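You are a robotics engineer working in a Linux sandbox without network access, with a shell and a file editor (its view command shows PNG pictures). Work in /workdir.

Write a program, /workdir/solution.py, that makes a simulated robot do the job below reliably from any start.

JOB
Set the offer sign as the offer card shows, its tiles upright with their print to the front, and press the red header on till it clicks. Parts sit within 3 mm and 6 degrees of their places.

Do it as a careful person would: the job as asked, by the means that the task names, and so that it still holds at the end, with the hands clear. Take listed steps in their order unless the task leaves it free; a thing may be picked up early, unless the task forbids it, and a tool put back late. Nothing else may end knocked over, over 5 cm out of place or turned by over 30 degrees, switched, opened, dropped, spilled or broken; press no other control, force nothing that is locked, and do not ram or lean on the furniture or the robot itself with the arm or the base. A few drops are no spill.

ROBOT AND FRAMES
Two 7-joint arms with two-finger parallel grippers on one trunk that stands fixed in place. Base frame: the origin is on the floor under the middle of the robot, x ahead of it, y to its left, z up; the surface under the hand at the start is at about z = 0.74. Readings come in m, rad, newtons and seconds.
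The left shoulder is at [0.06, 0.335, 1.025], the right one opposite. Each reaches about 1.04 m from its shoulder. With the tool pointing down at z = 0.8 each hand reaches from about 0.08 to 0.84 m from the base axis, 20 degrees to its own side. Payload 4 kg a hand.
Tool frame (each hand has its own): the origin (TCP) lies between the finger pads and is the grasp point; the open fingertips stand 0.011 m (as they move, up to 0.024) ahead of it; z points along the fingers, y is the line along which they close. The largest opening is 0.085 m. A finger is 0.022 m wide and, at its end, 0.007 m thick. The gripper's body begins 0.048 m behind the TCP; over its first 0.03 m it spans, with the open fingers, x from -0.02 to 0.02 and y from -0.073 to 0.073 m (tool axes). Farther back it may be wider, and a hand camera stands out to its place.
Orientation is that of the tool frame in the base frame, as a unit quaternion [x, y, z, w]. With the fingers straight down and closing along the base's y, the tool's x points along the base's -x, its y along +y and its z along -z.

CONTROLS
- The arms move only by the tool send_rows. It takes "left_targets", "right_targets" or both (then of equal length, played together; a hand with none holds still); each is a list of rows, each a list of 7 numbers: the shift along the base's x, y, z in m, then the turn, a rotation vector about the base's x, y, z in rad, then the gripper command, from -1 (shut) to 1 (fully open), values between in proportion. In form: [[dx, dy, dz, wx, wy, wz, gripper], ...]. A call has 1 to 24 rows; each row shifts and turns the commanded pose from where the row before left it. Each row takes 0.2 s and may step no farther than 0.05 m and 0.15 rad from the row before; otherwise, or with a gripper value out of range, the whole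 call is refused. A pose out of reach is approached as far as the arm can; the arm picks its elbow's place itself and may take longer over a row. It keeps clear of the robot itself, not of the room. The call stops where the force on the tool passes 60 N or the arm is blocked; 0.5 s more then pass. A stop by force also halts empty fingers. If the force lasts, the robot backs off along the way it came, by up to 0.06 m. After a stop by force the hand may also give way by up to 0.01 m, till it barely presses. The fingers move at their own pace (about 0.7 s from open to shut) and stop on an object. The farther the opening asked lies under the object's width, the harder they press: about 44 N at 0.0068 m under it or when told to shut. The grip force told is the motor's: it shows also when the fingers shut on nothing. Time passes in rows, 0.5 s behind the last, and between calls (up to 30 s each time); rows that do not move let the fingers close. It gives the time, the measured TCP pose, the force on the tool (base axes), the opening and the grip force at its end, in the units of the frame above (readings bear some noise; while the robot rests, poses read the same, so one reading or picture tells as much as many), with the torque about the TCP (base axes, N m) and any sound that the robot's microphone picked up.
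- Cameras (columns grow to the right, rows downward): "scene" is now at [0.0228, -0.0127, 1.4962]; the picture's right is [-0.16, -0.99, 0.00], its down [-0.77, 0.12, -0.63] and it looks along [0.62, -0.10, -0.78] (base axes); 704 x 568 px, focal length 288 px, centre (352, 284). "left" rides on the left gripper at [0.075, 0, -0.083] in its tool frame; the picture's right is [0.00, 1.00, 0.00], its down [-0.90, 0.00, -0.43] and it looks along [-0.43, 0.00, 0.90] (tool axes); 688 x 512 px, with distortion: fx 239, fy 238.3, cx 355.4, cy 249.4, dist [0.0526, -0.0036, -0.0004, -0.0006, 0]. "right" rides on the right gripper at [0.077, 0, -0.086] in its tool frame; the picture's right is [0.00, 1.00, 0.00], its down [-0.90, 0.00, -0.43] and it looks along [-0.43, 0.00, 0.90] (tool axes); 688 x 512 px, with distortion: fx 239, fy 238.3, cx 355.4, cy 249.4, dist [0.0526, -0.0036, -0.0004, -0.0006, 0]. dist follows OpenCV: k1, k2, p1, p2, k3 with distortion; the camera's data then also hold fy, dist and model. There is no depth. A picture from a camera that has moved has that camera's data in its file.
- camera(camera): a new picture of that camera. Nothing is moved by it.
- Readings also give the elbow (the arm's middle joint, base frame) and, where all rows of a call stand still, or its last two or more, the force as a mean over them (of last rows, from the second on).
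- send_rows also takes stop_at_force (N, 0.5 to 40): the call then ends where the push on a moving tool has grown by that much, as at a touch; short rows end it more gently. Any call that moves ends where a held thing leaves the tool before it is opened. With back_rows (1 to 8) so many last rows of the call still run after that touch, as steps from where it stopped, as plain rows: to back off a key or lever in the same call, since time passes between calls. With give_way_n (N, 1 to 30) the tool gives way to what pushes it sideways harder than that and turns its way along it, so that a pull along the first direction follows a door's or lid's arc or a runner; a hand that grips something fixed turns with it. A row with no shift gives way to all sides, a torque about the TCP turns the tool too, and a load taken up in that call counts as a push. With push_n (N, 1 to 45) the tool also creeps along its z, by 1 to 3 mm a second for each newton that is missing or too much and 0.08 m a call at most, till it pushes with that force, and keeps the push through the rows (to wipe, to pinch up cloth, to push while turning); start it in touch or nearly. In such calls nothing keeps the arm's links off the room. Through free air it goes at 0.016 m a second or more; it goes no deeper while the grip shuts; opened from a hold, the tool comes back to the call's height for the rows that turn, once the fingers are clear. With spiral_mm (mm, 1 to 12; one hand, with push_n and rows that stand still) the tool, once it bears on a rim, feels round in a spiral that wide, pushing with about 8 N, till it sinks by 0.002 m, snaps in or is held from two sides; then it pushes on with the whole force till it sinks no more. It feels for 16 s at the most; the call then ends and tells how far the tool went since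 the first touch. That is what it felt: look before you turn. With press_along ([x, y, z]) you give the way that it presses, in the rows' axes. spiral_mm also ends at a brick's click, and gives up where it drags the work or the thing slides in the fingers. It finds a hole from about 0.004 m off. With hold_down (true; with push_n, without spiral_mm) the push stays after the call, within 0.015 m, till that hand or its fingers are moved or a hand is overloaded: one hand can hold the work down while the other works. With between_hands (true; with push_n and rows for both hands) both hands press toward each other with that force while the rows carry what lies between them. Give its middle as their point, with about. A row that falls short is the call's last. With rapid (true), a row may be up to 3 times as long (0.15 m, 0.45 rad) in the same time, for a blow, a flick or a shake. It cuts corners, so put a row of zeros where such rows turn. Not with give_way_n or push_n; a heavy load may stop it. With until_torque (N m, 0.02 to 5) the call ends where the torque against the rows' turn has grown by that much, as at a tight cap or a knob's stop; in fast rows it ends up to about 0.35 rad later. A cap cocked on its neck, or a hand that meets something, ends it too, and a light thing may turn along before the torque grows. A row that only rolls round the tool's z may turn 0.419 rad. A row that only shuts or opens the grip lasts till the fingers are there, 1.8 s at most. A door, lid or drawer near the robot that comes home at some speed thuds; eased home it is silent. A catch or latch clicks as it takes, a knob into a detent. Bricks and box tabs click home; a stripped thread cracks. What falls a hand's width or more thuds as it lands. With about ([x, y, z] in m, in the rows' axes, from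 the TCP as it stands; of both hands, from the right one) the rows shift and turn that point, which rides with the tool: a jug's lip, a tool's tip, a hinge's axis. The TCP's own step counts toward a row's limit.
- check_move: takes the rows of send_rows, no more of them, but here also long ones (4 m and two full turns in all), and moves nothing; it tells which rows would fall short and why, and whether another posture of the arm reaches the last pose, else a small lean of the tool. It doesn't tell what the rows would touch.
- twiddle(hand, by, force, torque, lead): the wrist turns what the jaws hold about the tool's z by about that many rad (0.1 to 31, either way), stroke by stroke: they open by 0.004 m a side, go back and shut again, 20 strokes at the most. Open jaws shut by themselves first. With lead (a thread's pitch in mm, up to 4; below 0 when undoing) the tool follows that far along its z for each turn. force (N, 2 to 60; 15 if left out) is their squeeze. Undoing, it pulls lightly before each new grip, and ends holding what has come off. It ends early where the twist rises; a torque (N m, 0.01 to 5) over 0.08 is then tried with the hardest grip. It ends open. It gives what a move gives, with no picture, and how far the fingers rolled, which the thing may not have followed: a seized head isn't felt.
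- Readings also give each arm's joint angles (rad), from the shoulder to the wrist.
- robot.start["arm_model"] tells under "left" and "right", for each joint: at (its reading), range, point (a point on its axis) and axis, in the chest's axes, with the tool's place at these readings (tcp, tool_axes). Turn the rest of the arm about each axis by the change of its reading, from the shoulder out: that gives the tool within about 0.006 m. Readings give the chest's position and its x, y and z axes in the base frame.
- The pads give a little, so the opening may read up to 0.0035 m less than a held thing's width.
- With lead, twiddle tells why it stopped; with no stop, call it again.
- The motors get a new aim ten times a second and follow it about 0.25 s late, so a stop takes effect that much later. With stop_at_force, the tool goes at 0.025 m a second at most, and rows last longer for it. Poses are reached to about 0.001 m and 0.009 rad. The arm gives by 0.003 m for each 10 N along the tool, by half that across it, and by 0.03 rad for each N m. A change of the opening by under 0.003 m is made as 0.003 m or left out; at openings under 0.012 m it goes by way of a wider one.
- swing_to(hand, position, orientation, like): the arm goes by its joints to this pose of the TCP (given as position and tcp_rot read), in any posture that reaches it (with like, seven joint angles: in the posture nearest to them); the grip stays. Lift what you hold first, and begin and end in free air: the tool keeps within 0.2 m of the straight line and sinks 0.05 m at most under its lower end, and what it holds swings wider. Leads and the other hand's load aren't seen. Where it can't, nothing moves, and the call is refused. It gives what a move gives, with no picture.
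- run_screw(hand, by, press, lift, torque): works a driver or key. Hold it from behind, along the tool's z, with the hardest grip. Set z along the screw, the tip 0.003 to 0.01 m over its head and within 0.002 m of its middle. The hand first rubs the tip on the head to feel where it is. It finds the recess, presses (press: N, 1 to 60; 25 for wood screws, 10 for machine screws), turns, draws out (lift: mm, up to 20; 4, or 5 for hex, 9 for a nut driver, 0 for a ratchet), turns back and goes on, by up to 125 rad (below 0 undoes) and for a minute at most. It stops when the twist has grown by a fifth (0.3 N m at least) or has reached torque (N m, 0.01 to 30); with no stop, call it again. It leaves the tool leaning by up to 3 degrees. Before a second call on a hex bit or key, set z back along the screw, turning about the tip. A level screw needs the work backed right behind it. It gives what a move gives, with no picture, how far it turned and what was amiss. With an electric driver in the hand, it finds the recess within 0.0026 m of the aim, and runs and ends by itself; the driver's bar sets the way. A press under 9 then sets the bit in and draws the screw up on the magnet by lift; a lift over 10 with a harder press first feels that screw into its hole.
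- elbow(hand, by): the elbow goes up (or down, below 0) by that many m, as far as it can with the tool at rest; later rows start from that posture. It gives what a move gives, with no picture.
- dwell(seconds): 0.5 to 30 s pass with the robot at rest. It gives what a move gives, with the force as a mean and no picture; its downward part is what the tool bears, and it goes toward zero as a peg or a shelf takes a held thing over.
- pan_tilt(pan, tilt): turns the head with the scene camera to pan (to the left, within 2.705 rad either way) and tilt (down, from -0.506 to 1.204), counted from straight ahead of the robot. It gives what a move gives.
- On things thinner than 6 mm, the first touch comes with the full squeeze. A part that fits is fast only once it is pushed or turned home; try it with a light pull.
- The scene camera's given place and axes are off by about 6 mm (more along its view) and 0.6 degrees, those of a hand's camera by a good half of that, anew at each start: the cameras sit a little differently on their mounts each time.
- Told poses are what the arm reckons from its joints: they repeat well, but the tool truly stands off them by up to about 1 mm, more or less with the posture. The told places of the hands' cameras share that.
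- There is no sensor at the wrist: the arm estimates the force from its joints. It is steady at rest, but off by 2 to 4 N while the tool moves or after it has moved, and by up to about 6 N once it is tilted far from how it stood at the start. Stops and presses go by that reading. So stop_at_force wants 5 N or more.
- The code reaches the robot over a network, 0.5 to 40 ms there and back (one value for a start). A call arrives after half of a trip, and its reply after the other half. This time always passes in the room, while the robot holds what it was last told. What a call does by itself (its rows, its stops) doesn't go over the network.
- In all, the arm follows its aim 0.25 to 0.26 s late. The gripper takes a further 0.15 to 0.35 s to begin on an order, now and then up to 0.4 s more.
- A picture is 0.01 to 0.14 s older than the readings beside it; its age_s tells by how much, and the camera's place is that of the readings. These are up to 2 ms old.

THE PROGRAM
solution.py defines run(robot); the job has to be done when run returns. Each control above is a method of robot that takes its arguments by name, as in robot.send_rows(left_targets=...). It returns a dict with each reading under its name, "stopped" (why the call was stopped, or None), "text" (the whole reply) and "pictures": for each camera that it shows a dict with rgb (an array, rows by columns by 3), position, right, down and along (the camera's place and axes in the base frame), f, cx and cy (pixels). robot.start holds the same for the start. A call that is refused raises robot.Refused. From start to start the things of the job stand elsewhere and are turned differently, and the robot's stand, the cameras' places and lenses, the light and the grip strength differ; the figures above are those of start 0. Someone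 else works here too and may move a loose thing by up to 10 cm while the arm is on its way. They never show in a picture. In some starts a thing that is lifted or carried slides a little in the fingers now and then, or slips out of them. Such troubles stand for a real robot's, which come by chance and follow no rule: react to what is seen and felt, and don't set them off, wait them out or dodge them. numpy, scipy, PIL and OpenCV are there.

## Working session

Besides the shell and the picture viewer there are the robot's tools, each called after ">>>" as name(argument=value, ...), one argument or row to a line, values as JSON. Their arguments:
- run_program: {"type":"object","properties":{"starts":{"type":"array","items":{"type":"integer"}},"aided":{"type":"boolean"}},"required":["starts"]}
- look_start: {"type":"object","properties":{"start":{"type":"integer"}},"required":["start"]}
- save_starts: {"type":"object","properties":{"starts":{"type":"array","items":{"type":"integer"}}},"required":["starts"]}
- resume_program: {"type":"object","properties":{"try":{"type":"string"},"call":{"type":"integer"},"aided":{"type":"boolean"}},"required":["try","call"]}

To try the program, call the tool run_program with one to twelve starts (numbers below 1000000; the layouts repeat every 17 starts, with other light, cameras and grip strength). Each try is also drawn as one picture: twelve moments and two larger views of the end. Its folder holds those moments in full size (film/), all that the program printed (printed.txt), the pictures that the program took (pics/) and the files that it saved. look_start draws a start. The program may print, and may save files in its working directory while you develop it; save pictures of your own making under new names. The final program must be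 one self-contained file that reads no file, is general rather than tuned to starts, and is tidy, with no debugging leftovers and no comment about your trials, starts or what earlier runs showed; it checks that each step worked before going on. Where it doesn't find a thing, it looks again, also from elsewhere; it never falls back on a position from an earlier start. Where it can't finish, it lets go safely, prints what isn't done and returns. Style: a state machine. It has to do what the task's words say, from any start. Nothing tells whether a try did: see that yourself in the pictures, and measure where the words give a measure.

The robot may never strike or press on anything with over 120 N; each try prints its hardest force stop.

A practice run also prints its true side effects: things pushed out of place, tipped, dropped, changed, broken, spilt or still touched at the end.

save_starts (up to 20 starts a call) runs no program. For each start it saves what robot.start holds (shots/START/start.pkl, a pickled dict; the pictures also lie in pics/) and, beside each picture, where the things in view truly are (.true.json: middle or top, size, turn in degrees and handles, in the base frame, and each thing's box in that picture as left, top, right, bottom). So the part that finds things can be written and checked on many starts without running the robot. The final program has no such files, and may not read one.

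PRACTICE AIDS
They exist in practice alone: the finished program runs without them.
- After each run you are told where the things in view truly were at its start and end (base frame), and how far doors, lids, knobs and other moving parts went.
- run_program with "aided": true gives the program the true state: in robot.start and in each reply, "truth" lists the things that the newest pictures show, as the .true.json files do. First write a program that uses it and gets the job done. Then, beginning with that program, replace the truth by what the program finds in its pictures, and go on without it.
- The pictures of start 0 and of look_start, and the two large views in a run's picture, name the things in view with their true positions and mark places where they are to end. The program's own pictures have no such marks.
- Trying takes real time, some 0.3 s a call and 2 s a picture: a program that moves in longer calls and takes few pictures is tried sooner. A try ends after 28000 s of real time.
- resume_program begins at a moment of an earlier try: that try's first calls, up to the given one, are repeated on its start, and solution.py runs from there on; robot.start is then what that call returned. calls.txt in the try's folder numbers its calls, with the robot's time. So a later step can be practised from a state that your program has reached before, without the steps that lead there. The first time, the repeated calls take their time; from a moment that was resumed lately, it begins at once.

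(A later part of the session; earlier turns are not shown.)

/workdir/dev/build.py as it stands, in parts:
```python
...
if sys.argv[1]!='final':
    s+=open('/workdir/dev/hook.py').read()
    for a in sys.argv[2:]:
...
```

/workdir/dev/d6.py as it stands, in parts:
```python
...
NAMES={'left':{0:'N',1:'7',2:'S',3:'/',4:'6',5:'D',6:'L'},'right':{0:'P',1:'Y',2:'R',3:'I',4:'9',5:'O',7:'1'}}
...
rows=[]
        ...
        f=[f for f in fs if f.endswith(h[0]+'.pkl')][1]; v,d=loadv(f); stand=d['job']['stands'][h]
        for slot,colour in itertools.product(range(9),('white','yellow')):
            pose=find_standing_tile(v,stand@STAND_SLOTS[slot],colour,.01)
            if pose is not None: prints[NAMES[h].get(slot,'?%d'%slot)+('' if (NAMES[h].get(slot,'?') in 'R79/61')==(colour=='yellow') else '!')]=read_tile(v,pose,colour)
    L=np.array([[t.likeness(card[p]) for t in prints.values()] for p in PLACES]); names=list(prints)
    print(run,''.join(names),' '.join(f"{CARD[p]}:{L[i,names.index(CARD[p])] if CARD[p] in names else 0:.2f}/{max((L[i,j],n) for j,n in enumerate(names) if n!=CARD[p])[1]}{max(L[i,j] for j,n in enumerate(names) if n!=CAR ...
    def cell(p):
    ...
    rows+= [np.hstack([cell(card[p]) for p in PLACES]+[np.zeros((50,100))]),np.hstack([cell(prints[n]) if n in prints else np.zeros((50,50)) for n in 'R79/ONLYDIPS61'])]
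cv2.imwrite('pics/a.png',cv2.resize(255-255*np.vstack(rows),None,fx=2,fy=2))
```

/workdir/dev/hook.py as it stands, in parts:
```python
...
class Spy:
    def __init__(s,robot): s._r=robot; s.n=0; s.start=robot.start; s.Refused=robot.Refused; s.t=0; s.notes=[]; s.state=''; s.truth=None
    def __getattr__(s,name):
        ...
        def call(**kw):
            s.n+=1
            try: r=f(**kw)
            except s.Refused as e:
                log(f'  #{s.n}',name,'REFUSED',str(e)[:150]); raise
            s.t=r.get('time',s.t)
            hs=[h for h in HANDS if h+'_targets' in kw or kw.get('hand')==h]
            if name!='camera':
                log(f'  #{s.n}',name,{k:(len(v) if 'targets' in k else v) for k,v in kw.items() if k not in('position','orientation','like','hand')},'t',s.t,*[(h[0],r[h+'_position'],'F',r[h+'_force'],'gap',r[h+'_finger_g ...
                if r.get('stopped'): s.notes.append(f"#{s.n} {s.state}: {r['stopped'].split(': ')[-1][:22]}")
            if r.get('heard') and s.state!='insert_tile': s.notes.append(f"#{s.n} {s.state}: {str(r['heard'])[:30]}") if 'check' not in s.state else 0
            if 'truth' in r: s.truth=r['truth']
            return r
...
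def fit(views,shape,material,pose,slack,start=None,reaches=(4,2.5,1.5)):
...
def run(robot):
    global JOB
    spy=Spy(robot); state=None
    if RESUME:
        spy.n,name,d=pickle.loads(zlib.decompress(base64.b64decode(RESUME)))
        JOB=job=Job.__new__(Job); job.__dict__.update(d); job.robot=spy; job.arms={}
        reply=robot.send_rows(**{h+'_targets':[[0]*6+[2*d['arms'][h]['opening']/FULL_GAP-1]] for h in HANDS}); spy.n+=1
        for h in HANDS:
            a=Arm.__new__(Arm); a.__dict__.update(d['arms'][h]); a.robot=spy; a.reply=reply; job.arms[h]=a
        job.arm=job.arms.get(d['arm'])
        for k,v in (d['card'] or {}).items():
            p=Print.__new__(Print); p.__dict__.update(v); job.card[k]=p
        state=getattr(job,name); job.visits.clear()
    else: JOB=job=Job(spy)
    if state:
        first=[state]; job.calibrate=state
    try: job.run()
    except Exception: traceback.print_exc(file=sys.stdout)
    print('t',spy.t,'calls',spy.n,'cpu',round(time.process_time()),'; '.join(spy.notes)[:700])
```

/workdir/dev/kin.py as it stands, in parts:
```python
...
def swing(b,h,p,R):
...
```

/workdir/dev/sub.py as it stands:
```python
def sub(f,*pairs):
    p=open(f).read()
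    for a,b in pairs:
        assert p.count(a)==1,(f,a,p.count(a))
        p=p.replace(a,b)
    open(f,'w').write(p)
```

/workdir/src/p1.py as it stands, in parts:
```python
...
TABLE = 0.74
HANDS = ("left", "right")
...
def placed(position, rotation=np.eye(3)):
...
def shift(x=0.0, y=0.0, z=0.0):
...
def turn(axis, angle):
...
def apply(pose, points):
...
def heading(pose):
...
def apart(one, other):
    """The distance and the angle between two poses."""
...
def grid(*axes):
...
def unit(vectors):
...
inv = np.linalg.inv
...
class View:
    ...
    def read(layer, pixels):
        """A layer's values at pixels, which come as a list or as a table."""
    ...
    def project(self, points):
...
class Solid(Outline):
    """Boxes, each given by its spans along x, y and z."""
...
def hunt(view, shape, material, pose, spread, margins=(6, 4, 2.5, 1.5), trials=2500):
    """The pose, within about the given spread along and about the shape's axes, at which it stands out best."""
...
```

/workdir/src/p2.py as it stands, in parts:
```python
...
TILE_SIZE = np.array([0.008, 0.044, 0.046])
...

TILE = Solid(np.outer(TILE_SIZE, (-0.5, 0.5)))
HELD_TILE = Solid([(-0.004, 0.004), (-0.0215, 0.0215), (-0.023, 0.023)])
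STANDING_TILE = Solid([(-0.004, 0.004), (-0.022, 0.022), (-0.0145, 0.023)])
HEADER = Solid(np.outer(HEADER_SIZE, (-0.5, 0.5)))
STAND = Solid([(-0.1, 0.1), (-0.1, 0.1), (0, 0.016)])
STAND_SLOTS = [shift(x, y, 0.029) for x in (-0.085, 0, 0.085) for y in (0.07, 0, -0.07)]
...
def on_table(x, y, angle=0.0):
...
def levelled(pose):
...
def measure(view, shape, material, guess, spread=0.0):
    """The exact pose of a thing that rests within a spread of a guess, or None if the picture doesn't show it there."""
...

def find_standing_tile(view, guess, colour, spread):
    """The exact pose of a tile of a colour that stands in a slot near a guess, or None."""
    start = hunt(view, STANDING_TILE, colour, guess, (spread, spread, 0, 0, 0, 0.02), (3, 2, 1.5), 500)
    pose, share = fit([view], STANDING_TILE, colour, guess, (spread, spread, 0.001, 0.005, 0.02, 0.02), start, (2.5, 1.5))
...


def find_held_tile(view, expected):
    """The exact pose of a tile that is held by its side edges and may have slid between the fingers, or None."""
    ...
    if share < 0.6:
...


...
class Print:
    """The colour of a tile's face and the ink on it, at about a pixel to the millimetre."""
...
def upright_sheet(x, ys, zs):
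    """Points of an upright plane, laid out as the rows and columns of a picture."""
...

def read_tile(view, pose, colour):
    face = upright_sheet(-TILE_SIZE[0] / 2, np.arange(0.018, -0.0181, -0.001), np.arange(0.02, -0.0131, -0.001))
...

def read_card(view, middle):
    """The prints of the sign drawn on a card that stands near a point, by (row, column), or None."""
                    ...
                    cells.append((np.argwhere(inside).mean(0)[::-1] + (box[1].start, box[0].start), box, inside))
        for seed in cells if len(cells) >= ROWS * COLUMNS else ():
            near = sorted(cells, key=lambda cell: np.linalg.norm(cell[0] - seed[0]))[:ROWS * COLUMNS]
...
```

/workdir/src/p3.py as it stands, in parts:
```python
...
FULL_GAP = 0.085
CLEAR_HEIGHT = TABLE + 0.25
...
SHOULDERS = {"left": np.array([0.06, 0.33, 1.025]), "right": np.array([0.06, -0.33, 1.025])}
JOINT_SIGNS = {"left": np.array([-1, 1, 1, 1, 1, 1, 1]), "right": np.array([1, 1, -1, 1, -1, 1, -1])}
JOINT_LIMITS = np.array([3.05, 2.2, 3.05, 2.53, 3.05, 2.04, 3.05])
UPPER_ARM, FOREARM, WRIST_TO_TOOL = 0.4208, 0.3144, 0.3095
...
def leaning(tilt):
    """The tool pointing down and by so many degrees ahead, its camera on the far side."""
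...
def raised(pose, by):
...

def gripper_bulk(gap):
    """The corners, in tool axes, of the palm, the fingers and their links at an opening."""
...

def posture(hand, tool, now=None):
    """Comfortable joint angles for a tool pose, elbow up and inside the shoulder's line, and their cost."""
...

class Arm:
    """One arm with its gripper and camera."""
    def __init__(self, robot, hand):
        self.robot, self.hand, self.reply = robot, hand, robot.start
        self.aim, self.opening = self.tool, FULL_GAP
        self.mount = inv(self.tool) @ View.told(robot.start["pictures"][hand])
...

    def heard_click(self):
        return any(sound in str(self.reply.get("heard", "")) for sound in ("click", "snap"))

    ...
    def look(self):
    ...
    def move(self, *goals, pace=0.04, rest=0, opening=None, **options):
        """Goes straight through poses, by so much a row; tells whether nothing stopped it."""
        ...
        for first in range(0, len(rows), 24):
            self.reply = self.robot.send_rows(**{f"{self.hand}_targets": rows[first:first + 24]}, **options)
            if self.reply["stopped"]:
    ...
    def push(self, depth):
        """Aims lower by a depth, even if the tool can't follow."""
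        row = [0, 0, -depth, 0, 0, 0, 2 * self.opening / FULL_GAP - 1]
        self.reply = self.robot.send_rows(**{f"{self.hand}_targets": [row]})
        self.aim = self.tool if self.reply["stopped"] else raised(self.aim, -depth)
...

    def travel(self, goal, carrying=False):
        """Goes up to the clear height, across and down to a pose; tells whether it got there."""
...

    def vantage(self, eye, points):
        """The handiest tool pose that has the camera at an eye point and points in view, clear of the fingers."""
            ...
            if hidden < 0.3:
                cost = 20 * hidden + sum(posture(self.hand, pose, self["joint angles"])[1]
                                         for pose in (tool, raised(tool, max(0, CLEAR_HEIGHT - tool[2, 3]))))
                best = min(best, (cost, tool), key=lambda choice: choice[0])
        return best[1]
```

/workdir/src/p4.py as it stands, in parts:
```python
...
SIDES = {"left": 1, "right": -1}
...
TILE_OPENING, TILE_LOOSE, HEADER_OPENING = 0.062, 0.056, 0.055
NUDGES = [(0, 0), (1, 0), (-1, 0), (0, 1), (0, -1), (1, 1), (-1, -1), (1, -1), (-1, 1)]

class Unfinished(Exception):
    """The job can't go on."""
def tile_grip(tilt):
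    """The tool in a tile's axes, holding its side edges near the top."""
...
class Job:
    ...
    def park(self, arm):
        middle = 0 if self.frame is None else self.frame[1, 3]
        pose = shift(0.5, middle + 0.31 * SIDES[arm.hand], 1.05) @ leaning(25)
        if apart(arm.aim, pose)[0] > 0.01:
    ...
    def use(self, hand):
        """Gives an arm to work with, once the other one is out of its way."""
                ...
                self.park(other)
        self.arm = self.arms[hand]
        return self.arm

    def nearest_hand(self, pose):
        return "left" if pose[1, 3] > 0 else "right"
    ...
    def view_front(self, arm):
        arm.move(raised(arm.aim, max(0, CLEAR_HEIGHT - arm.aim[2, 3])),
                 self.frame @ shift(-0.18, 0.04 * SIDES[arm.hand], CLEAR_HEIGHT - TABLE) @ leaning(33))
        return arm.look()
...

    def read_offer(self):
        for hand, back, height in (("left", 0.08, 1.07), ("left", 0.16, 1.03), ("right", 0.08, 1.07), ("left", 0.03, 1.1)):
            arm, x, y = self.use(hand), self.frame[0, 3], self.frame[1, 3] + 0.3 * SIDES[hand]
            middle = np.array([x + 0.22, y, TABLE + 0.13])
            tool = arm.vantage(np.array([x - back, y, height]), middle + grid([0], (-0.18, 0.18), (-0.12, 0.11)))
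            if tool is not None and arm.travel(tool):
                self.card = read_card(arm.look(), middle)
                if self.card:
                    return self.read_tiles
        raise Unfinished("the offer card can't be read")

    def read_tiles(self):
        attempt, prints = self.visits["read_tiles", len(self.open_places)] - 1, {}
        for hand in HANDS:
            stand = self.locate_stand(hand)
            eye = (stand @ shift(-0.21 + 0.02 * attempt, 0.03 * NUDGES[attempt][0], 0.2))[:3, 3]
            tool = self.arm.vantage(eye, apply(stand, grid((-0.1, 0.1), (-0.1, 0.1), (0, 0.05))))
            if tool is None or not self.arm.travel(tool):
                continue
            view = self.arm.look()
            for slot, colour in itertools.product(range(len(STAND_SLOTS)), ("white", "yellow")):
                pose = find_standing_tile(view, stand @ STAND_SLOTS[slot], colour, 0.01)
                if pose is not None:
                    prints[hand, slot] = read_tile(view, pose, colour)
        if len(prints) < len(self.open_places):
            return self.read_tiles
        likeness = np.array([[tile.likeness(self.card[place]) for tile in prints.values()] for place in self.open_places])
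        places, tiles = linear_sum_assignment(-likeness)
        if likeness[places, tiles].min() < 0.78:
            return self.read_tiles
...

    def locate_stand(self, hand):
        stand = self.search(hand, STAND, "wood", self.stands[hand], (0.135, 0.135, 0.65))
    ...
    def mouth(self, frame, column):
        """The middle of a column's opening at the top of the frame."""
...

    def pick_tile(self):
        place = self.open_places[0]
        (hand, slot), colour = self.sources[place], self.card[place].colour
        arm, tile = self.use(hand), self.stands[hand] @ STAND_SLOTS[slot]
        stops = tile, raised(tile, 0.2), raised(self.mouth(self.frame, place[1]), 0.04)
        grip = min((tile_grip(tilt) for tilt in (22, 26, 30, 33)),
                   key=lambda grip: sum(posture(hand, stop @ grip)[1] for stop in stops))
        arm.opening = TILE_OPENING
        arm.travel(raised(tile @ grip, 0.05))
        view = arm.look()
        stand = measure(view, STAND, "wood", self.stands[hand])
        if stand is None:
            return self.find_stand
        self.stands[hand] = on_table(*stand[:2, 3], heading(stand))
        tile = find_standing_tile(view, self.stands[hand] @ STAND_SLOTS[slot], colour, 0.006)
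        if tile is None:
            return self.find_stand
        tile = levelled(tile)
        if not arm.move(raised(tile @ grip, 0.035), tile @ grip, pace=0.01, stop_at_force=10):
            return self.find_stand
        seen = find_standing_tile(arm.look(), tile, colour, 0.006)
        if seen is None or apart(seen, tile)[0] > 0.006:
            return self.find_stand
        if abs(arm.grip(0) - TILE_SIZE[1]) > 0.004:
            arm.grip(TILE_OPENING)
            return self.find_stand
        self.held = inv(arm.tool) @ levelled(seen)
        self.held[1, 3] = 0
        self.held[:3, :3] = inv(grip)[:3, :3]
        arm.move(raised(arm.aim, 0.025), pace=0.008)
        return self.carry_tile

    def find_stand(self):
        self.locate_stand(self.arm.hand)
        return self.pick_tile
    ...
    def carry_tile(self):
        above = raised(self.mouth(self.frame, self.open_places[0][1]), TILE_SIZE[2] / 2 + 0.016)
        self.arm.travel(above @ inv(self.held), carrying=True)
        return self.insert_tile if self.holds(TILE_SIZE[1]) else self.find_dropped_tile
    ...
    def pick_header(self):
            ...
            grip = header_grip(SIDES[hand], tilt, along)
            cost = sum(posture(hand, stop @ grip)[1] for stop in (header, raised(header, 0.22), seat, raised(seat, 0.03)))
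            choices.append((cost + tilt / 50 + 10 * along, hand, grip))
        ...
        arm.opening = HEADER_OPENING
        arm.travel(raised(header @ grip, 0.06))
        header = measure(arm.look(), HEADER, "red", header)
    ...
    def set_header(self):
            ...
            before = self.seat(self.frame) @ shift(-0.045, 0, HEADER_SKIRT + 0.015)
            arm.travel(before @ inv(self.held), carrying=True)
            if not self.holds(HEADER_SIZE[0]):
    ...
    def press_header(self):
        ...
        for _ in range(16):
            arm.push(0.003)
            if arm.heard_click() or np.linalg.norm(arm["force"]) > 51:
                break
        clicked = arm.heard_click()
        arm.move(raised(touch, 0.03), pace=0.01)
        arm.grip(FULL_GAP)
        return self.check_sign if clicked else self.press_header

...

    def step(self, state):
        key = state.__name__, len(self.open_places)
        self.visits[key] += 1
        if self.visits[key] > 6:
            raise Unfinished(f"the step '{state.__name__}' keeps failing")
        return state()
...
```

```bash
cd /workdir && python3 - <<'EOF'
import sys,re; sys.path.insert(0,'dev')
from sub import sub
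p=open('src/p3.py').read()
a=p.index('def posture('); b=p.index('class Arm:')
p=p[:a]+'''def posture(hand, tools, now=None):
    """Joint angles at the first of some tool poses from which the arm passes the others at ease, and their cost.

    The elbow is to stay up, and the left one inside its shoulder's line, where no wall can be."""
    tools = np.reshape(tools, (-1, 4, 4))
    ways = grid(np.radians(np.arange(-48, 49, 8)), (1, -1))
    tools, (swivel, sign) = np.repeat(tools, len(ways), 0), np.tile(ways, (len(tools), 1)).T
    wrist = tools[:, :3, 3] - WRIST_TO_TOOL * tools[:, :3, 2] - SHOULDERS[hand]
    span = np.linalg.norm(wrist, axis=1)
    if span.min() < 0.26 or span.max() > 0.725:
        return None, math.inf
    side = unit(np.cross((0, 0, 1), wrist))
    outward = np.cross(unit(wrist), side).T * np.cos(swivel) + side.T * np.sin(swivel)
    along = (UPPER_ARM ** 2 - FOREARM ** 2 + span ** 2) / (2 * span)
    elbow = (along * unit(wrist).T + np.sqrt(UPPER_ARM ** 2 - along ** 2) * outward).T
    axes, angles = Rotation.identity(), []
    for link in (elbow, wrist - elbow):
        x, y, z = axes.inv().apply(unit(link)).T
        angles += [np.arctan2(y, x), np.arccos(np.clip(z, -1, 1))]
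        axes = axes * Rotation.from_euler("ZY", np.column_stack(angles[-2:]))
    rest = (axes.inv().as_matrix() @ (tools @ turn("z", math.pi))[:, :3, :3]).transpose(1, 2, 0)
    angles += [np.arctan2(sign * rest[1, 2], sign * rest[0, 2]), sign * np.arccos(np.clip(rest[2, 2], -1, 1)),
               np.arctan2(sign * rest[2, 1], -sign * rest[2, 0])]
    joints = JOINT_SIGNS[hand] * np.column_stack(angles)
    costs = (swivel ** 2 + 4 * np.maximum(0, 0.4 - np.abs(joints[:, 5])) + 0.03 * (joints[:, 4] ** 2 + joints[:, 6] ** 2)
             + 10 * np.maximum(0, np.abs(joints) - JOINT_LIMITS + 0.25).sum(1) + 40 * np.maximum(0, span - 0.68)
             + (30 * np.maximum(0, elbow[:, 1] - 0.01) if hand == "left" else 5 * np.maximum(0, -elbow[:, 1] - 0.1)))
    joints = joints.reshape(-1, len(ways), 7)
    costs = costs.reshape(-1, len(ways)).sum(0) + 10 * (np.abs(np.diff(joints, axis=0)) > math.pi).sum((0, 2))
    if now is not None:
        costs += 0.15 * np.abs(joints[0] - now).max(1)
    return joints[0, costs.argmin()], costs.min()


'''+p[b:]
a=p.index('    def travel('); b=p.index('    def vantage(')
p=p[:a]+'''    def swing(self, tool, joints):
        try:
            self.note(self.robot.swing_to(hand=self.hand, position=tool[:3, 3].tolist(), like=joints.tolist(),
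                                          orientation=Rotation.from_matrix(tool[:3, :3]).as_quat().tolist()))
            self.aim = self.tool if self.reply["stopped"] else tool
        except self.robot.Refused:
            self.move(tool)

    def travel(self, goal, *onward):
        """Goes up, across and down to a pose, in a posture that suits the onward poses; tells whether it got there.

        As a wide swing of the joints strays from the straight line, it is made high up and near the robot."""
        here, there = lifted(self.aim), lifted(goal)
        joints = posture(self.hand, [there, goal, *onward], self["joint angles"])[0]
        if joints is None or np.abs(joints - self["joint angles"]).max() > 1.5:
            here, there = withdrawn(here), withdrawn(there)
            joints = posture(self.hand, [there, goal, *onward], self["joint angles"])[0]
        if apart(self.aim, here)[0] > 0.005:
            self.move(lifted(self.aim), here)
        if joints is not None:
            self.swing(there, joints)
        return self.move(there, lifted(goal), goal)

    def carry(self, goal):
        """Goes up, across and down to a pose in straight lines; tells whether nothing stopped it."""
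        return self.move(lifted(self.aim), lifted(goal), goal)

'''+p[b:]
open('src/p3.py','w').write(p)
sub('src/p3.py',
('''def gripper_bulk(''','''def lifted(tool):
    return raised(tool, max(0, CLEAR_HEIGHT - tool[2, 3]))


def withdrawn(tool):
    return shift(min(0, 0.56 - tool[0, 3]), 0, max(0, CLEAR_HEIGHT + 0.06 - tool[2, 3])) @ tool


def gripper_bulk('''),
('''                cost = 20 * hidden + sum(posture(self.hand, pose, self["joint angles"])[1]
                                         for pose in (tool, raised(tool, max(0, CLEAR_HEIGHT - tool[2, 3]))))
''','''                cost = 20 * hidden + posture(self.hand, [lifted(tool), tool], self["joint angles"])[1]
'''),
('''    def heard_click(self):
        return any(sound in str(self.reply.get("heard", "")) for sound in ("click", "snap"))''','''    def note(self, reply):
        self.reply = reply
        self.clicked |= any(sound in str(reply.get("heard", "")) for sound in ("click", "snap"))'''),
("self.aim, self.opening = self.tool, FULL_GAP","self.aim, self.opening, self.clicked = self.tool, FULL_GAP, False"),
('''self.reply = self.robot.send_rows(**{f"{self.hand}_targets": rows[first:first + 24]}, **options)''','''self.note(self.robot.send_rows(**{f"{self.hand}_targets": rows[first:first + 24]}, **options))'''),
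('''self.reply = self.robot.send_rows(**{f"{self.hand}_targets": [row]})''','''self.note(self.robot.send_rows(**{f"{self.hand}_targets": [row]}))'''))

p=open('src/p2.py').read()
a=p.index('def find_standing_tile('); b=p.index('def find_held_tile(')
p=p[:a]+'''def find_standing_tile(view, expected):
    """The exact pose of a tile that stands in its slot about where it is expected, or None."""
    pose, share = fit([view], STANDING_TILE, "any", expected, (0.002, 0.002, 0.0005, 0.003, 0.003, 0.01), reaches=(5, 3, 2, 1.5))
    return pose if share > 0.4 else None


'''+p[b:]
a=p.index('def read_tile('); b=p.index('def read_card(')
p=p[:a]+'''def read_tile(view, pose):
    face = upright_sheet(-TILE_SIZE[0] / 2, np.arange(0.018, -0.0181, -0.001), np.arange(0.02, -0.0141, -0.001))
    pixels = view.project(apply(pose, face))
    colours = view.read(view.image, pixels)
    colours /= np.percentile(colours, 85, axis=1, keepdims=True) / 200 + 1e-3
    return Print(colours, "yellow" if view.read(view.like["yellow"], pixels).mean() > 0.3 else "white")


def read_stand(view, stand):
    """What each slot of a stand shows. The tiles that stand out best tell where they all are in this picture."""
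    slots, offsets = [stand @ slot for slot in STAND_SLOTS], []
    for slot, colour in itertools.product(slots, ("white", "yellow")):
        start = hunt(view, STANDING_TILE, colour, slot, (0.01, 0.01, 0, 0, 0, 0.02), (3, 2, 1.5), 500)
        pose, share = fit([view], STANDING_TILE, colour, slot, (0.01, 0.01, 0.0005, 0.005, 0.005, 0.02), start, (2.5, 1.5))
        if share > 0.4:
            offsets.append(pose[:3, 3] - slot[:3, 3])
    offset = shift(*np.median(offsets, 0)) if offsets else shift()
    return [read_tile(view, offset @ slot) for slot in slots]


'''+p[b:]
open('src/p2.py','w').write(p)
sub('src/p2.py',
('''TILE = Solid(np.outer(TILE_SIZE, (-0.5, 0.5)))
HELD_TILE = Solid([(-0.004, 0.004), (-0.0215, 0.0215), (-0.023, 0.023)])
STANDING_TILE = Solid([(-0.004, 0.004), (-0.022, 0.022), (-0.0145, 0.023)])''','''TILE = Solid([(-0.004, 0.004), (-0.0216, 0.0216), (-0.023, 0.023)])
STANDING_TILE = Solid([(-0.004, 0.004), (-0.0216, 0.0216), (-0.0135, 0.023)])'''),
("STAND = Solid([(-0.1, 0.1), (-0.1, 0.1), (0, 0.016)])","STAND = Solid([(-0.0995, 0.0995), (-0.0995, 0.0995), (0, 0.016)])"),
('''        for seed in cells if''','''        usual = np.median([inside.sum() for _, _, inside in cells] or [0])
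        cells = [cell for cell in cells if cell[2].sum() > 0.4 * usual]
        for seed in cells if'''))
p=open('src/p2.py').read().replace('HELD_TILE','TILE'); open('src/p2.py','w').write(p)

p=open('src/p4.py').read()
a=p.index('    def read_offer('); b=p.index('    def locate_stand(')
p=p[:a]+'''    def read_offer(self):
        eyes = [("left", 0.08, 1.07), ("left", 0.13, 1.04), ("left", 0.05, 1.1)]
        for hand, back, height in eyes[self.attempt(self.read_offer) % 3:] + [("right", 0.08, 1.07)]:
            arm, x, y = self.use(hand), self.frame[0, 3], self.frame[1, 3] + 0.3 * SIDES[hand]
            middle = np.array([x + 0.22, y, TABLE + 0.13])
            tool = arm.vantage(np.array([x - back, y, height]), middle + grid([0], (-0.18, 0.18), (-0.13, 0.1)))
            if tool is not None and arm.travel(tool):
                self.card = read_card(arm.look(), middle)
                if self.card:
                    return self.read_tiles
        return self.read_offer

    def read_tiles(self):
        attempt, prints = self.attempt(self.read_tiles), {}
        for hand in HANDS:
            stand = self.locate_stand(hand)
            eye = (stand @ shift(-0.21, 0, 0.2) @ shift(*0.03 * np.array(NUDGES[attempt])))[:3, 3]
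            tool = self.arm.vantage(eye, apply(stand, grid((-0.1, 0.1), (-0.1, 0.1), (0, 0.05))))
            if tool is None or not self.arm.travel(tool):
                return self.read_tiles
            prints.update({(hand, slot): shown for slot, shown in enumerate(read_stand(self.arm.look(), stand))})
        likeness = np.array([[shown.likeness(self.card[place]) for shown in prints.values()] for place in self.open_places])
        places, tiles = linear_sum_assignment(-likeness)
        if likeness[places, tiles].min() < 0.89 - 0.015 * attempt:
            return self.read_offer
        self.sources = {self.open_places[place]: list(prints)[tile] for place, tile in zip(places, tiles)}
        return self.pick_tile

'''+p[b:]
a=p.index('    def pick_tile('); b=p.index('    def find_stand(')
p=p[:a]+'''    def pick_tile(self):
        place = self.open_places[0]
        side, slot = self.sources[place]
        tile, above = self.stands[side] @ STAND_SLOTS[slot], raised(self.mouth(self.frame, place[1]), 0.04)
        cost, hand, tilt = min(
            (posture(hand, np.array([raised(tile, 0.2), tile]) @ tile_grip(tilt))[1] + posture(hand, above @ tile_grip(tilt))[1]
             + 3 * (hand != side) + (tilt > 40), hand, tilt) for hand in HANDS for tilt in TILE_TILTS)
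        if cost == math.inf:
            raise Unfinished("a tile is out of reach")
        arm, grip = self.use(hand), tile_grip(tilt)
        arm.opening = TILE_OPENING
        arm.travel(raised(tile @ grip, 0.05), tile @ grip)
        view = arm.look()
        stand = measure(view, STAND, "wood", self.stands[side])
        if stand is None:
            return self.find_stand
        self.stands[side] = on_table(*stand[:2, 3], heading(stand))
        tile = find_standing_tile(view, self.stands[side] @ STAND_SLOTS[slot])
        if tile is None or not arm.move(raised(levelled(tile) @ grip, 0.035), levelled(tile) @ grip, pace=0.01, stop_at_force=10):
            return self.find_stand
        tile = find_standing_tile(arm.look(), levelled(tile))
        if tile is None:
            return self.find_stand
        if abs(arm.grip(0) - TILE_SIZE[1]) > 0.004:
            arm.grip(TILE_OPENING)
            return self.find_stand
        self.held = placed((inv(arm.tool) @ tile)[:3, 3] * (1, 0, 1), inv(grip)[:3, :3])
        arm.move(raised(arm.aim, 0.025), pace=0.008)
        return self.carry_tile

'''+p[b:]
open('src/p4.py','w').write(p)
sub('src/p4.py',
("NUDGES = ","TILE_TILTS = 22, 26, 30, 33, 46, 52\nNUDGES = "),
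("shift(0.5, middle + 0.31 * SIDES[arm.hand], 1.05)","shift(0.45, middle + 0.34 * SIDES[arm.hand], 1.08)"),
("self.locate_stand(self.arm.hand)","self.locate_stand(self.sources[self.open_places[0]][0])"),
("self.arm.travel(above @ inv(self.held), carrying=True)","self.arm.carry(above @ inv(self.held))"),
("arm.travel(before @ inv(self.held), carrying=True)","arm.carry(before @ inv(self.held))"),
('''        arm.move(raised(arm.aim, max(0, CLEAR_HEIGHT - arm.aim[2, 3])),
                 self.frame @''','''        arm.move(lifted(arm.aim), self.frame @'''),
("cost = sum(posture(hand, stop @ grip)[1] for stop in (header, raised(header, 0.22), seat, raised(seat, 0.03)))","cost = posture(hand, np.array([header, raised(header, 0.22), raised(seat, 0.02)]) @ grip)[1]"),
("arm.travel(raised(header @ grip, 0.06))","arm.travel(raised(header @ grip, 0.06), header @ grip)"),
('''        arm = self.arm
        for nudge in NUDGES[:1] + NUDGES:
            before''','''        arm = self.arm
        arm.clicked = False
        for nudge in NUDGES[:1] + NUDGES:
            before'''),
('''            arm.push(0.003)
            if arm.heard_click() or np.linalg.norm(arm["force"]) > 51:
                break
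        clicked = arm.heard_click()
''','''            if arm.clicked or np.linalg.norm(arm["force"]) > 51:
                break
            arm.push(0.003)
'''),
("if clicked else","if arm.clicked else"),
('''    def step(self, state):
        key = state.__name__, len(self.open_places)
        self.visits[key] += 1
        if self.visits[key] > 6:
''','''    def attempt(self, state):
        """How often the job has been in a state before, since the last tile went in."""
        return self.visits[state.__name__, len(self.open_places)] - 1

    def step(self, state):
        self.visits[state.__name__, len(self.open_places)] += 1
        if self.attempt(state) > 5:
'''))
sub('dev/hook.py',("'elb',np.round(r[h+'_elbow'],2).tolist())","'elb',np.round(r[h+'_elbow'],2).tolist(),np.round(r[h+'_joint angles'][4:],1).tolist())"),
("            if 'truth' in r:","            if 'left_elbow' in r: s.elb=max(s.elb,r['left_elbow'][1])\n            if 'truth' in r:"),("s.truth=None","s.truth=None; s.elb=0"),("'cpu',round","'elb',spy.elb,'cpu',round"))
sub('dev/d6.py',('''        for slot,colour in itertools.product(range(9),('white','yellow')):
            pose=find_standing_tile(v,stand@STAND_SLOTS[slot],colour,.01)
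            if pose is not None: prints[NAMES[h].get(slot,'?%d'%slot)+('' if (NAMES[h].get(slot,'?') in 'R79/61')==(colour=='yellow') else '!')]=read_tile(v,pose,colour)''','''        for slot,p in enumerate(read_stand(v,stand)): prints[NAMES[h].get(slot,'?%d'%slot+h[0])]=p'''),("cv2.resize(255-255*np.vstack(rows),None,fx=2,fy=2)","cv2.resize((255-255*np.vstack(rows)).astype(np.uint8),None,fx=1.5,fy=1.5)"),("print(run,''.join(names),","print(run,"))
EOF
python3 dev/d6.py 009_start0 010_start1 010_start2 010_start3 010_start4; python3 - <<'EOF'
import sys; sys.path.insert(0,'/workdir/dev')
from ld import *
print(posture('left',shift(.52,.28,1.05)@leaning(25)),posture('right',shift(.52,-.36,1.05)@leaning(25)))
t=shift(.5757,.3294,.793)@turn('z',-.14)@leaning(22); t0=time.time(); print(posture('left',[lifted(t),raised(t,.05),t]),time.time()-t0)
EOF
```

```text
009_start0 R:0.94/60.62 7:0.98/10.62 9:0.98/60.81 /:0.98/70.70 O:0.96/D0.85 N:0.96/D0.71 L:0.98/I0.85 Y:0.97/N0.61 D:0.96/O0.92 I:0.98/L0.84 P:0.97/D0.77 S:0.96/D0.76
010_start1 R:0.94/60.60 7:0.97/10.61 9:0.98/60.81 /:0.98/70.70 O:0.97/D0.85 N:0.96/?8l0.72 L:0.97/I0.84 Y:0.97/?8l0.63 D:0.96/O0.92 I:0.97/L0.83 P:0.97/D0.76 S:0.96/D0.75
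010_start2 R:0.96/60.61 7:0.98/10.62 9:0.97/60.81 /:0.98/70.69 O:0.97/D0.85 N:0.95/D0.70 L:0.98/I0.84 Y:0.98/N0.61 D:0.96/O0.92 I:0.98/L0.84 P:0.97/D0.77 S:0.96/D0.76
010_start3 R:0.95/60.58 7:0.97/10.64 9:0.97/60.82 /:0.96/70.69 O:0.95/D0.85 N:0.96/D0.70 L:0.97/I0.82 Y:0.96/N0.61 D:0.96/O0.91 I:0.96/L0.83 P:0.96/D0.77 S:0.95/D0.76
010_start4 R:0.94/60.60 7:0.98/10.63 9:0.97/60.80 /:0.96/70.70 O:0.97/D0.84 N:0.95/D0.70 L:0.97/I0.83 Y:0.97/N0.62 D:0.96/O0.92 I:0.96/L0.83 P:0.97/D0.77 S:0.96/D0.76
(array([ 0.1507,  0.0946,  0.    ,  1.8453,  0.0911,  0.7718, -0.2022]), np.float64(0.0014753465418524694)) (array([-0.0909,  0.089 , -0.    ,  1.8516, -0.0553,  0.767 ,  0.1222]), np.float64(0.0005399700729841757))
(array([ 0.4858,  0.3664,  0.7097,  1.7666, -0.5005,  0.7714,  0.5929]), np.float64(0.6364653579042068)) 0.0009038448333740234
```

```bash
cd /workdir && python3 dev/build.py dev
```

```text
1106 lines
```

>>> run_program(
  starts=[2,4,5,6,7,9],
)

```text
start 2: the program ran to its end; ended at 534 s after 287 calls; force stops 0; side effects: none; picture: runs/011_start2/film.png
truly, at the start (base frame, m): letter n tile middle [0.553, 0.241, 0.769], turned -72.0 degrees; figure seven tile middle [0.574, 0.174, 0.769], turned -72.0 degrees; letter s tile middle [0.596, 0.108, 0.769], turned -72.0 degrees; stroke tile middle [0.633, 0.267, 0.769], turned -72.0 degrees; letter d tile middle [0.677, 0.134, 0.769], turned -72.0 degrees; letter l tile middle [0.714, 0.293, 0.769], turned -72.0 degrees; letter p tile middle [0.478, -0.258, 0.769], turned -85.0 degrees; letter y tile middle [0.484, -0.328, 0.769], turned -85.0 degrees; rupee tile middle [0.491, -0.398, 0.769], turned -85.0 degrees; letter i tile middle [0.563, -0.25, 0.769], turned -85.0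 degrees; figure nine tile middle [0.569, -0.32, 0.769], turned -85.0 degrees; letter o tile middle [0.576, -0.39, 0.769], turned -85.0 degrees; red sign header middle [0.608, -0.063, 0.759], turned -103.0 degrees; tile stand middle [0.569, -0.32, 0.748], turned -85.0 degrees
truly, at the end (base frame, m): letter n tile middle [0.72, -0.034, 0.831], turned -90.0 degrees; figure seven tile middle [0.721, -0.034, 0.785], turned -90.0 degrees; letter s tile middle [0.72, -0.137, 0.877], turned -90.0 degrees; stroke tile middle [0.72, -0.137, 0.785], turned -90.0 degrees; letter d tile middle [0.72, 0.017, 0.877], turned -90.0 degrees; letter l tile middle [0.72, -0.086, 0.831], turned -91.0 degrees; letter p tile middle [0.72, -0.086, 0.877], turned -90.0 degrees; letter y tile middle [0.72, -0.136, 0.831], turned -90.0 degrees; rupee tile middle [0.72, 0.017, 0.785], turned -90.0 degrees; letter i tile middle [0.72, -0.035, 0.877], turned -90.0 degrees; figure nine tile middle [0.72, -0.086, 0.785], turned -90.0 degrees; letter o tile middle [0.72, 0.017, 0.831], turned -90.0 degrees; red sign header middle [0.72, -0.06, 0.925], turned -90.0 degrees; tile stand middle [0.569, -0.32, 0.748], turned -85.0 degrees; figure one tile middle [0.653, -0.312, 0.769], turned -85.0 degrees; figure six tile middle [0.655, 0.2, 0.769], turned -72.0 degrees
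The sign is set and the header is on.
t 533.7 calls 287 elb 0.3411 cpu 16 #266 set_header: the force on the tool ; #272 press_header: the force on the tool ; #280 press_header: snap

start 4: the program ran to its end; ended at 502 s after 285 calls; force stops 0; side effects: none; picture: runs/011_start4/film.png
truly, at the start (base frame, m): letter n tile middle [0.581, 0.329, 0.769], turned -98.0 degrees; figure seven tile middle [0.571, 0.26, 0.769], turned -98.0 degrees; letter s tile middle [0.562, 0.19, 0.769], turned -98.0 degrees; stroke tile middle [0.665, 0.317, 0.769], turned -98.0 degrees; letter d tile middle [0.646, 0.179, 0.769], turned -98.0 degrees; letter l tile middle [0.749, 0.306, 0.769], turned -98.0 degrees; letter p tile middle [0.593, -0.231, 0.769], turned -81.0 degrees; letter y tile middle [0.604, -0.3, 0.769], turned -81.0 degrees; rupee tile middle [0.614, -0.37, 0.769], turned -81.0 degrees; letter i tile middle [0.677, -0.218, 0.769], turned -81.0 degrees; figure nine tile middle [0.688, -0.287, 0.769], turned -81.0 degrees; letter o tile middle [0.698, -0.357, 0.769], turned -81.0 degrees; red sign header middle [0.493, -0.023, 0.759], turned -125.0 degrees; figure six tile middle [0.656, 0.248, 0.769], turned -98.0 degrees; tile stand middle [0.656, 0.248, 0.748], turned -98.0 degrees
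truly, at the end (base frame, m): letter n tile middle [0.67, 0.016, 0.831], turned -91.0 degrees; figure seven tile middle [0.669, 0.015, 0.785], turned -90.0 degrees; letter s tile middle [0.67, -0.086, 0.877], turned -90.0 degrees; stroke tile middle [0.67, -0.087, 0.785], turned -90.0 degrees; letter d tile middle [0.67, 0.067, 0.877], turned -90.0 degrees; letter l tile middle [0.67, -0.035, 0.831], turned -90.0 degrees; letter p tile middle [0.67, -0.036, 0.877], turned -90.0 degrees; letter y tile middle [0.67, -0.086, 0.831], turned -90.0 degrees; rupee tile middle [0.67, 0.067, 0.785], turned -90.0 degrees; letter i tile middle [0.67, 0.016, 0.877], turned -91.0 degrees; figure nine tile middle [0.67, -0.035, 0.785], turned -90.0 degrees; letter o tile middle [0.67, 0.067, 0.831], turned -90.0 degrees; red sign header middle [0.67, -0.01, 0.925], turned -90.0 degrees; figure six tile middle [0.656, 0.248, 0.769], turned -98.0 degrees; red bumper middle [0.57, -0.54, 0.751], turned -90.0 degrees; tile stand middle [0.656, 0.248, 0.748], turned -98.0 degrees
The sign is set and the header is on.
t 502.5 calls 285 elb 0.3331 cpu 15 #269 press_header: the force on the tool ; #278 press_header: snap

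start 5: the program ran to its end; ended at 497 s after 255 calls; force stops 0; side effects: none; picture: runs/011_start5/film.png
truly, at the start (base frame, m): letter n tile middle [0.535, 0.272, 0.769], turned -97.0 degrees; figure seven tile middle [0.526, 0.203, 0.769], turned -97.0 degrees; letter s tile middle [0.518, 0.133, 0.769], turned -97.0 degrees; stroke tile middle [0.619, 0.262, 0.769], turned -97.0 degrees; letter d tile middle [0.602, 0.123, 0.769], turned -97.0 degrees; letter l tile middle [0.704, 0.252, 0.769], turned -97.0 degrees; letter p tile middle [0.678, -0.287, 0.769], turned -90.0 degrees; letter y tile middle [0.678, -0.357, 0.769], turned -90.0 degrees; rupee tile middle [0.678, -0.427, 0.769], turned -90.0 degrees; letter i tile middle [0.763, -0.287, 0.769], turned -90.0 degrees; figure nine tile middle [0.763, -0.357, 0.769], turned -90.0 degrees; letter o tile middle [0.763, -0.427, 0.769], turned -90.0 degrees; red sign header middle [0.606, -0.107, 0.753], turned -134.0 degrees; figure six tile middle [0.611, 0.193, 0.769], turned -97.0 degrees; tile stand middle [0.611, 0.193, 0.748], turned -97.0 degrees
truly, at the end (base frame, m): letter n tile middle [0.77, -0.034, 0.831], turned -90.0 degrees; figure seven tile middle [0.77, -0.034, 0.785], turned -90.0 degrees; letter s tile middle [0.77, -0.137, 0.877], turned -90.0 degrees; stroke tile middle [0.77, -0.136, 0.785], turned -90.0 degrees; letter d tile middle [0.77, 0.017, 0.877], turned -90.0 degrees; letter l tile middle [0.77, -0.085, 0.831], turned -91.0 degrees; letter p tile middle [0.77, -0.085, 0.877], turned -90.0 degrees; letter y tile middle [0.77, -0.136, 0.831], turned -90.0 degrees; rupee tile middle [0.77, 0.017, 0.785], turned -90.0 degrees;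 letter i tile middle [0.77, -0.034, 0.877], turned -90.0 degrees; figure nine tile middle [0.77, -0.085, 0.785], turned -90.0 degrees; letter o tile middle [0.77, 0.017, 0.831], turned -90.0 degrees; red sign header middle [0.606, -0.107, 0.753], turned -134.0 degrees; figure six tile middle [0.61, 0.193, 0.769], turned -97.0 degrees; tile stand middle [0.61, 0.193, 0.748], turned -97.0 degrees; red bumper middle [0.67, -0.59, 0.751], turned -90.0 degrees
Not done: the header lies on its side; 0 tiles are missing and the header isn't on.
t 496.9 calls 255 elb 0.3509 cpu 14

start 6: the program ran to its end; ended at 607 s after 393 calls; force stops 0; side effects: none; picture: runs/011_start6/film.png
truly, at the start (base frame, m): letter n tile middle [0.578, 0.383, 0.769], turned -99.0 degrees; figure seven tile middle [0.567, 0.314, 0.769], turned -99.0 degrees; letter s tile middle [0.556, 0.245, 0.769], turned -99.0 degrees; stroke tile middle [0.662, 0.37, 0.769], turned -99.0 degrees; letter d tile middle [0.64, 0.232, 0.769], turned -99.0 degrees; letter l tile middle [0.746, 0.357, 0.769], turned -99.0 degrees; letter p tile middle [0.638, -0.169, 0.769], turned -88.0 degrees; letter y tile middle [0.641, -0.239, 0.769], turned -88.0 degrees; rupee tile middle [0.644, -0.309, 0.769], turned -88.0 degrees; letter i tile middle [0.723, -0.166, 0.769], turned -88.0 degrees; figure nine tile middle [0.726, -0.236, 0.769], turned -88.0 degrees; letter o tile middle [0.729, -0.306, 0.769], turned -88.0 degrees; red sign header middle [0.538, 0.025, 0.759], turned -68.0 degrees
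truly, at the end (base frame, m): letter n tile middle [0.67, 0.066, 0.831], turned -90.0 degrees; figure seven tile middle [0.67, 0.066, 0.785], turned -90.0 degrees; letter s tile middle [0.67, -0.037, 0.877], turned -90.0 degrees; stroke tile middle [0.671, -0.037, 0.785], turned -90.0 degrees; letter d tile middle [0.67, 0.116, 0.877], turned -90.0 degrees; letter l tile middle [0.67, 0.015, 0.831], turned -90.0 degrees; letter p tile middle [0.67, 0.015, 0.877], turned -90.0 degrees; letter y tile middle [0.67, -0.037, 0.831], turned -90.0 degrees; rupee tile middle [0.67, 0.117, 0.785], turned -90.0 degrees; letter i tile middle [0.671, 0.066, 0.877], turned -90.0 degrees; figure nine tile middle [0.669, 0.014, 0.785], turned -90.0 degrees; letter o tile middle [0.67, 0.117, 0.831], turned -90.0 degrees; red sign header middle [0.636, 0.041, 0.767], turned -90.0 degrees; figure six tile middle [0.651, 0.301, 0.769], turned -99.0 degrees; tile stand middle [0.651, 0.301, 0.748], turned -99.0 degrees; red bumper middle [0.57, -0.49, 0.751], turned -90.0 degrees
Not done: the step 'press_header' keeps failing; 0 tiles are missing and the header isn't on.
t 607.2 calls 393 elb 0.3431 cpu 15 #260 set_header: the held thing left th; #260 set_header: thud; again press_header/0; again press_header/0; again press_header/0; again press_header/0; again press_header/0

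start 7: the program ran to its end; ended at 512 s after 277 calls; force stops 0; side effects: none; picture: runs/011_start7/film.png
truly, at the start (base frame, m): letter n tile middle [0.529, 0.329, 0.769], turned -100.0 degrees; figure seven tile middle [0.517, 0.26, 0.769], turned -100.0 degrees; letter s tile middle [0.505, 0.191, 0.769], turned -100.0 degrees; stroke tile middle [0.613, 0.314, 0.769], turned -100.0 degrees; letter d tile middle [0.588, 0.176, 0.769], turned -100.0 degrees; letter l tile middle [0.697, 0.299, 0.769], turned -100.0 degrees; letter p tile middle [0.539, -0.294, 0.769], turned -56.0 degrees; letter y tile middle [0.578, -0.352, 0.769], turned -56.0 degrees; rupee tile middle [0.617, -0.41, 0.769], turned -56.0 degrees; letter i tile middle [0.61, -0.247, 0.769], turned -56.0 degrees; figure nine tile middle [0.649, -0.305, 0.769], turned -56.0 degrees; letter o tile middle [0.688, -0.363, 0.769], turned -56.0 degrees; red sign header middle [0.563, -0.013, 0.759], turned -97.0 degrees; figure six tile middle [0.601, 0.245, 0.769], turned -100.0 degrees; tile stand middle [0.649, -0.305, 0.748], turned -56.0 degrees; tile stand middle [0.601, 0.245, 0.748], turned -100.0 degrees
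truly, at the end (base frame, m): letter n tile middle [0.72, 0.016, 0.831], turned -90.0 degrees; figure seven tile middle [0.719, 0.016, 0.785], turned -90.0 degrees; letter s tile middle [0.72, -0.087, 0.877], turned -90.0 degrees; stroke tile middle [0.72, -0.086, 0.785], turned -90.0 degrees; letter d tile middle [0.72, 0.068, 0.877], turned -90.0 degrees; letter l tile middle [0.72, -0.035, 0.831], turned -90.0 degrees; letter p tile middle [0.721, -0.035, 0.877], turned -90.0 degrees; letter y tile middle [0.72, -0.086, 0.831], turned -90.0 degrees; rupee tile middle [0.72, 0.067, 0.785], turned -90.0 degrees; letter i tile middle [0.72, 0.016, 0.877], turned -90.0 degrees; figure nine tile middle [0.72, -0.035, 0.785], turned -90.0 degrees; letter o tile middle [0.72, 0.068, 0.831], turned -90.0 degrees; red sign header middle [0.72, -0.01, 0.925], turned -90.0 degrees; figure six tile middle [0.601, 0.245, 0.769], turned -100.0 degrees; tile stand middle [0.601, 0.245, 0.748], turned -100.0 degrees; tile stand middle [0.649, -0.305, 0.748], turned -56.0 degrees
The sign is set and the header is on.
t 512.2 calls 277 elb 0.332 cpu 15 #270 press_header: snap

start 9: the program ran to its end; ended at 530 s after 290 calls; force stops 0; side effects: none; picture: runs/011_start9/film.png
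truly, at the start (base frame, m): letter n tile middle [0.599, 0.282, 0.769], turned -113.0 degrees; figure seven tile middle [0.571, 0.218, 0.769], turned -113.0 degrees; letter s tile middle [0.544, 0.154, 0.769], turned -113.0 degrees; stroke tile middle [0.677, 0.249, 0.769], turned -113.0 degrees; letter d tile middle [0.622, 0.12, 0.769], turned -113.0 degrees; letter l tile middle [0.755, 0.215, 0.769], turned -113.0 degrees; letter p tile middle [0.58, -0.28, 0.769], turned -107.0 degrees; letter y tile middle [0.561, -0.347, 0.769], turned -107.0 degrees; rupee tile middle [0.541, -0.414, 0.769], turned -107.0 degrees; letter i tile middle [0.662, -0.304, 0.769], turned -107.0 degrees; figure nine tile middle [0.642, -0.371, 0.769], turned -107.0 degrees; letter o tile middle [0.622, -0.438, 0.769], turned -107.0 degrees; red sign header middle [0.557, -0.078, 0.759], turned -72.0 degrees; figure six tile middle [0.649, 0.185, 0.769], turned -113.0 degrees
truly, at the end (base frame, m): letter n tile middle [0.72, -0.084, 0.831], turned -91.0 degrees; figure seven tile middle [0.72, -0.084, 0.785], turned -90.0 degrees; letter s tile middle [0.72, -0.186, 0.877], turned -90.0 degrees; stroke tile middle [0.72, -0.186, 0.785], turned -90.0 degrees; letter d tile middle [0.72, -0.033, 0.877], turned -91.0 degrees; letter l tile middle [0.72, -0.135, 0.831], turned -90.0 degrees; letter p tile middle [0.72, -0.135, 0.877], turned -90.0 degrees; letter y tile middle [0.721, -0.186, 0.831], turned -90.0 degrees; rupee tile middle [0.72, -0.033, 0.785], turned -90.0 degrees; letter i tile middle [0.72, -0.084, 0.877], turned -89.0 degrees; figure nine tile middle [0.72, -0.136, 0.785], turned -90.0 degrees; letter o tile middle [0.72, -0.033, 0.831], turned -90.0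 degrees; red sign header middle [0.72, -0.11, 0.925], turned -90.0 degrees; figure six tile middle [0.649, 0.185, 0.769], turned -113.0 degrees; tile stand middle [0.649, 0.185, 0.748], turned -113.0 degrees; tile stand middle [0.642, -0.372, 0.748], turned -107.0 degrees
The sign is set and the header is on.
t 529.9 calls 290 elb 0.3211 cpu 15 #172 insert_tile: the force on the tool ; #275 press_header: the force on the tool ; #283 press_header: snap
```

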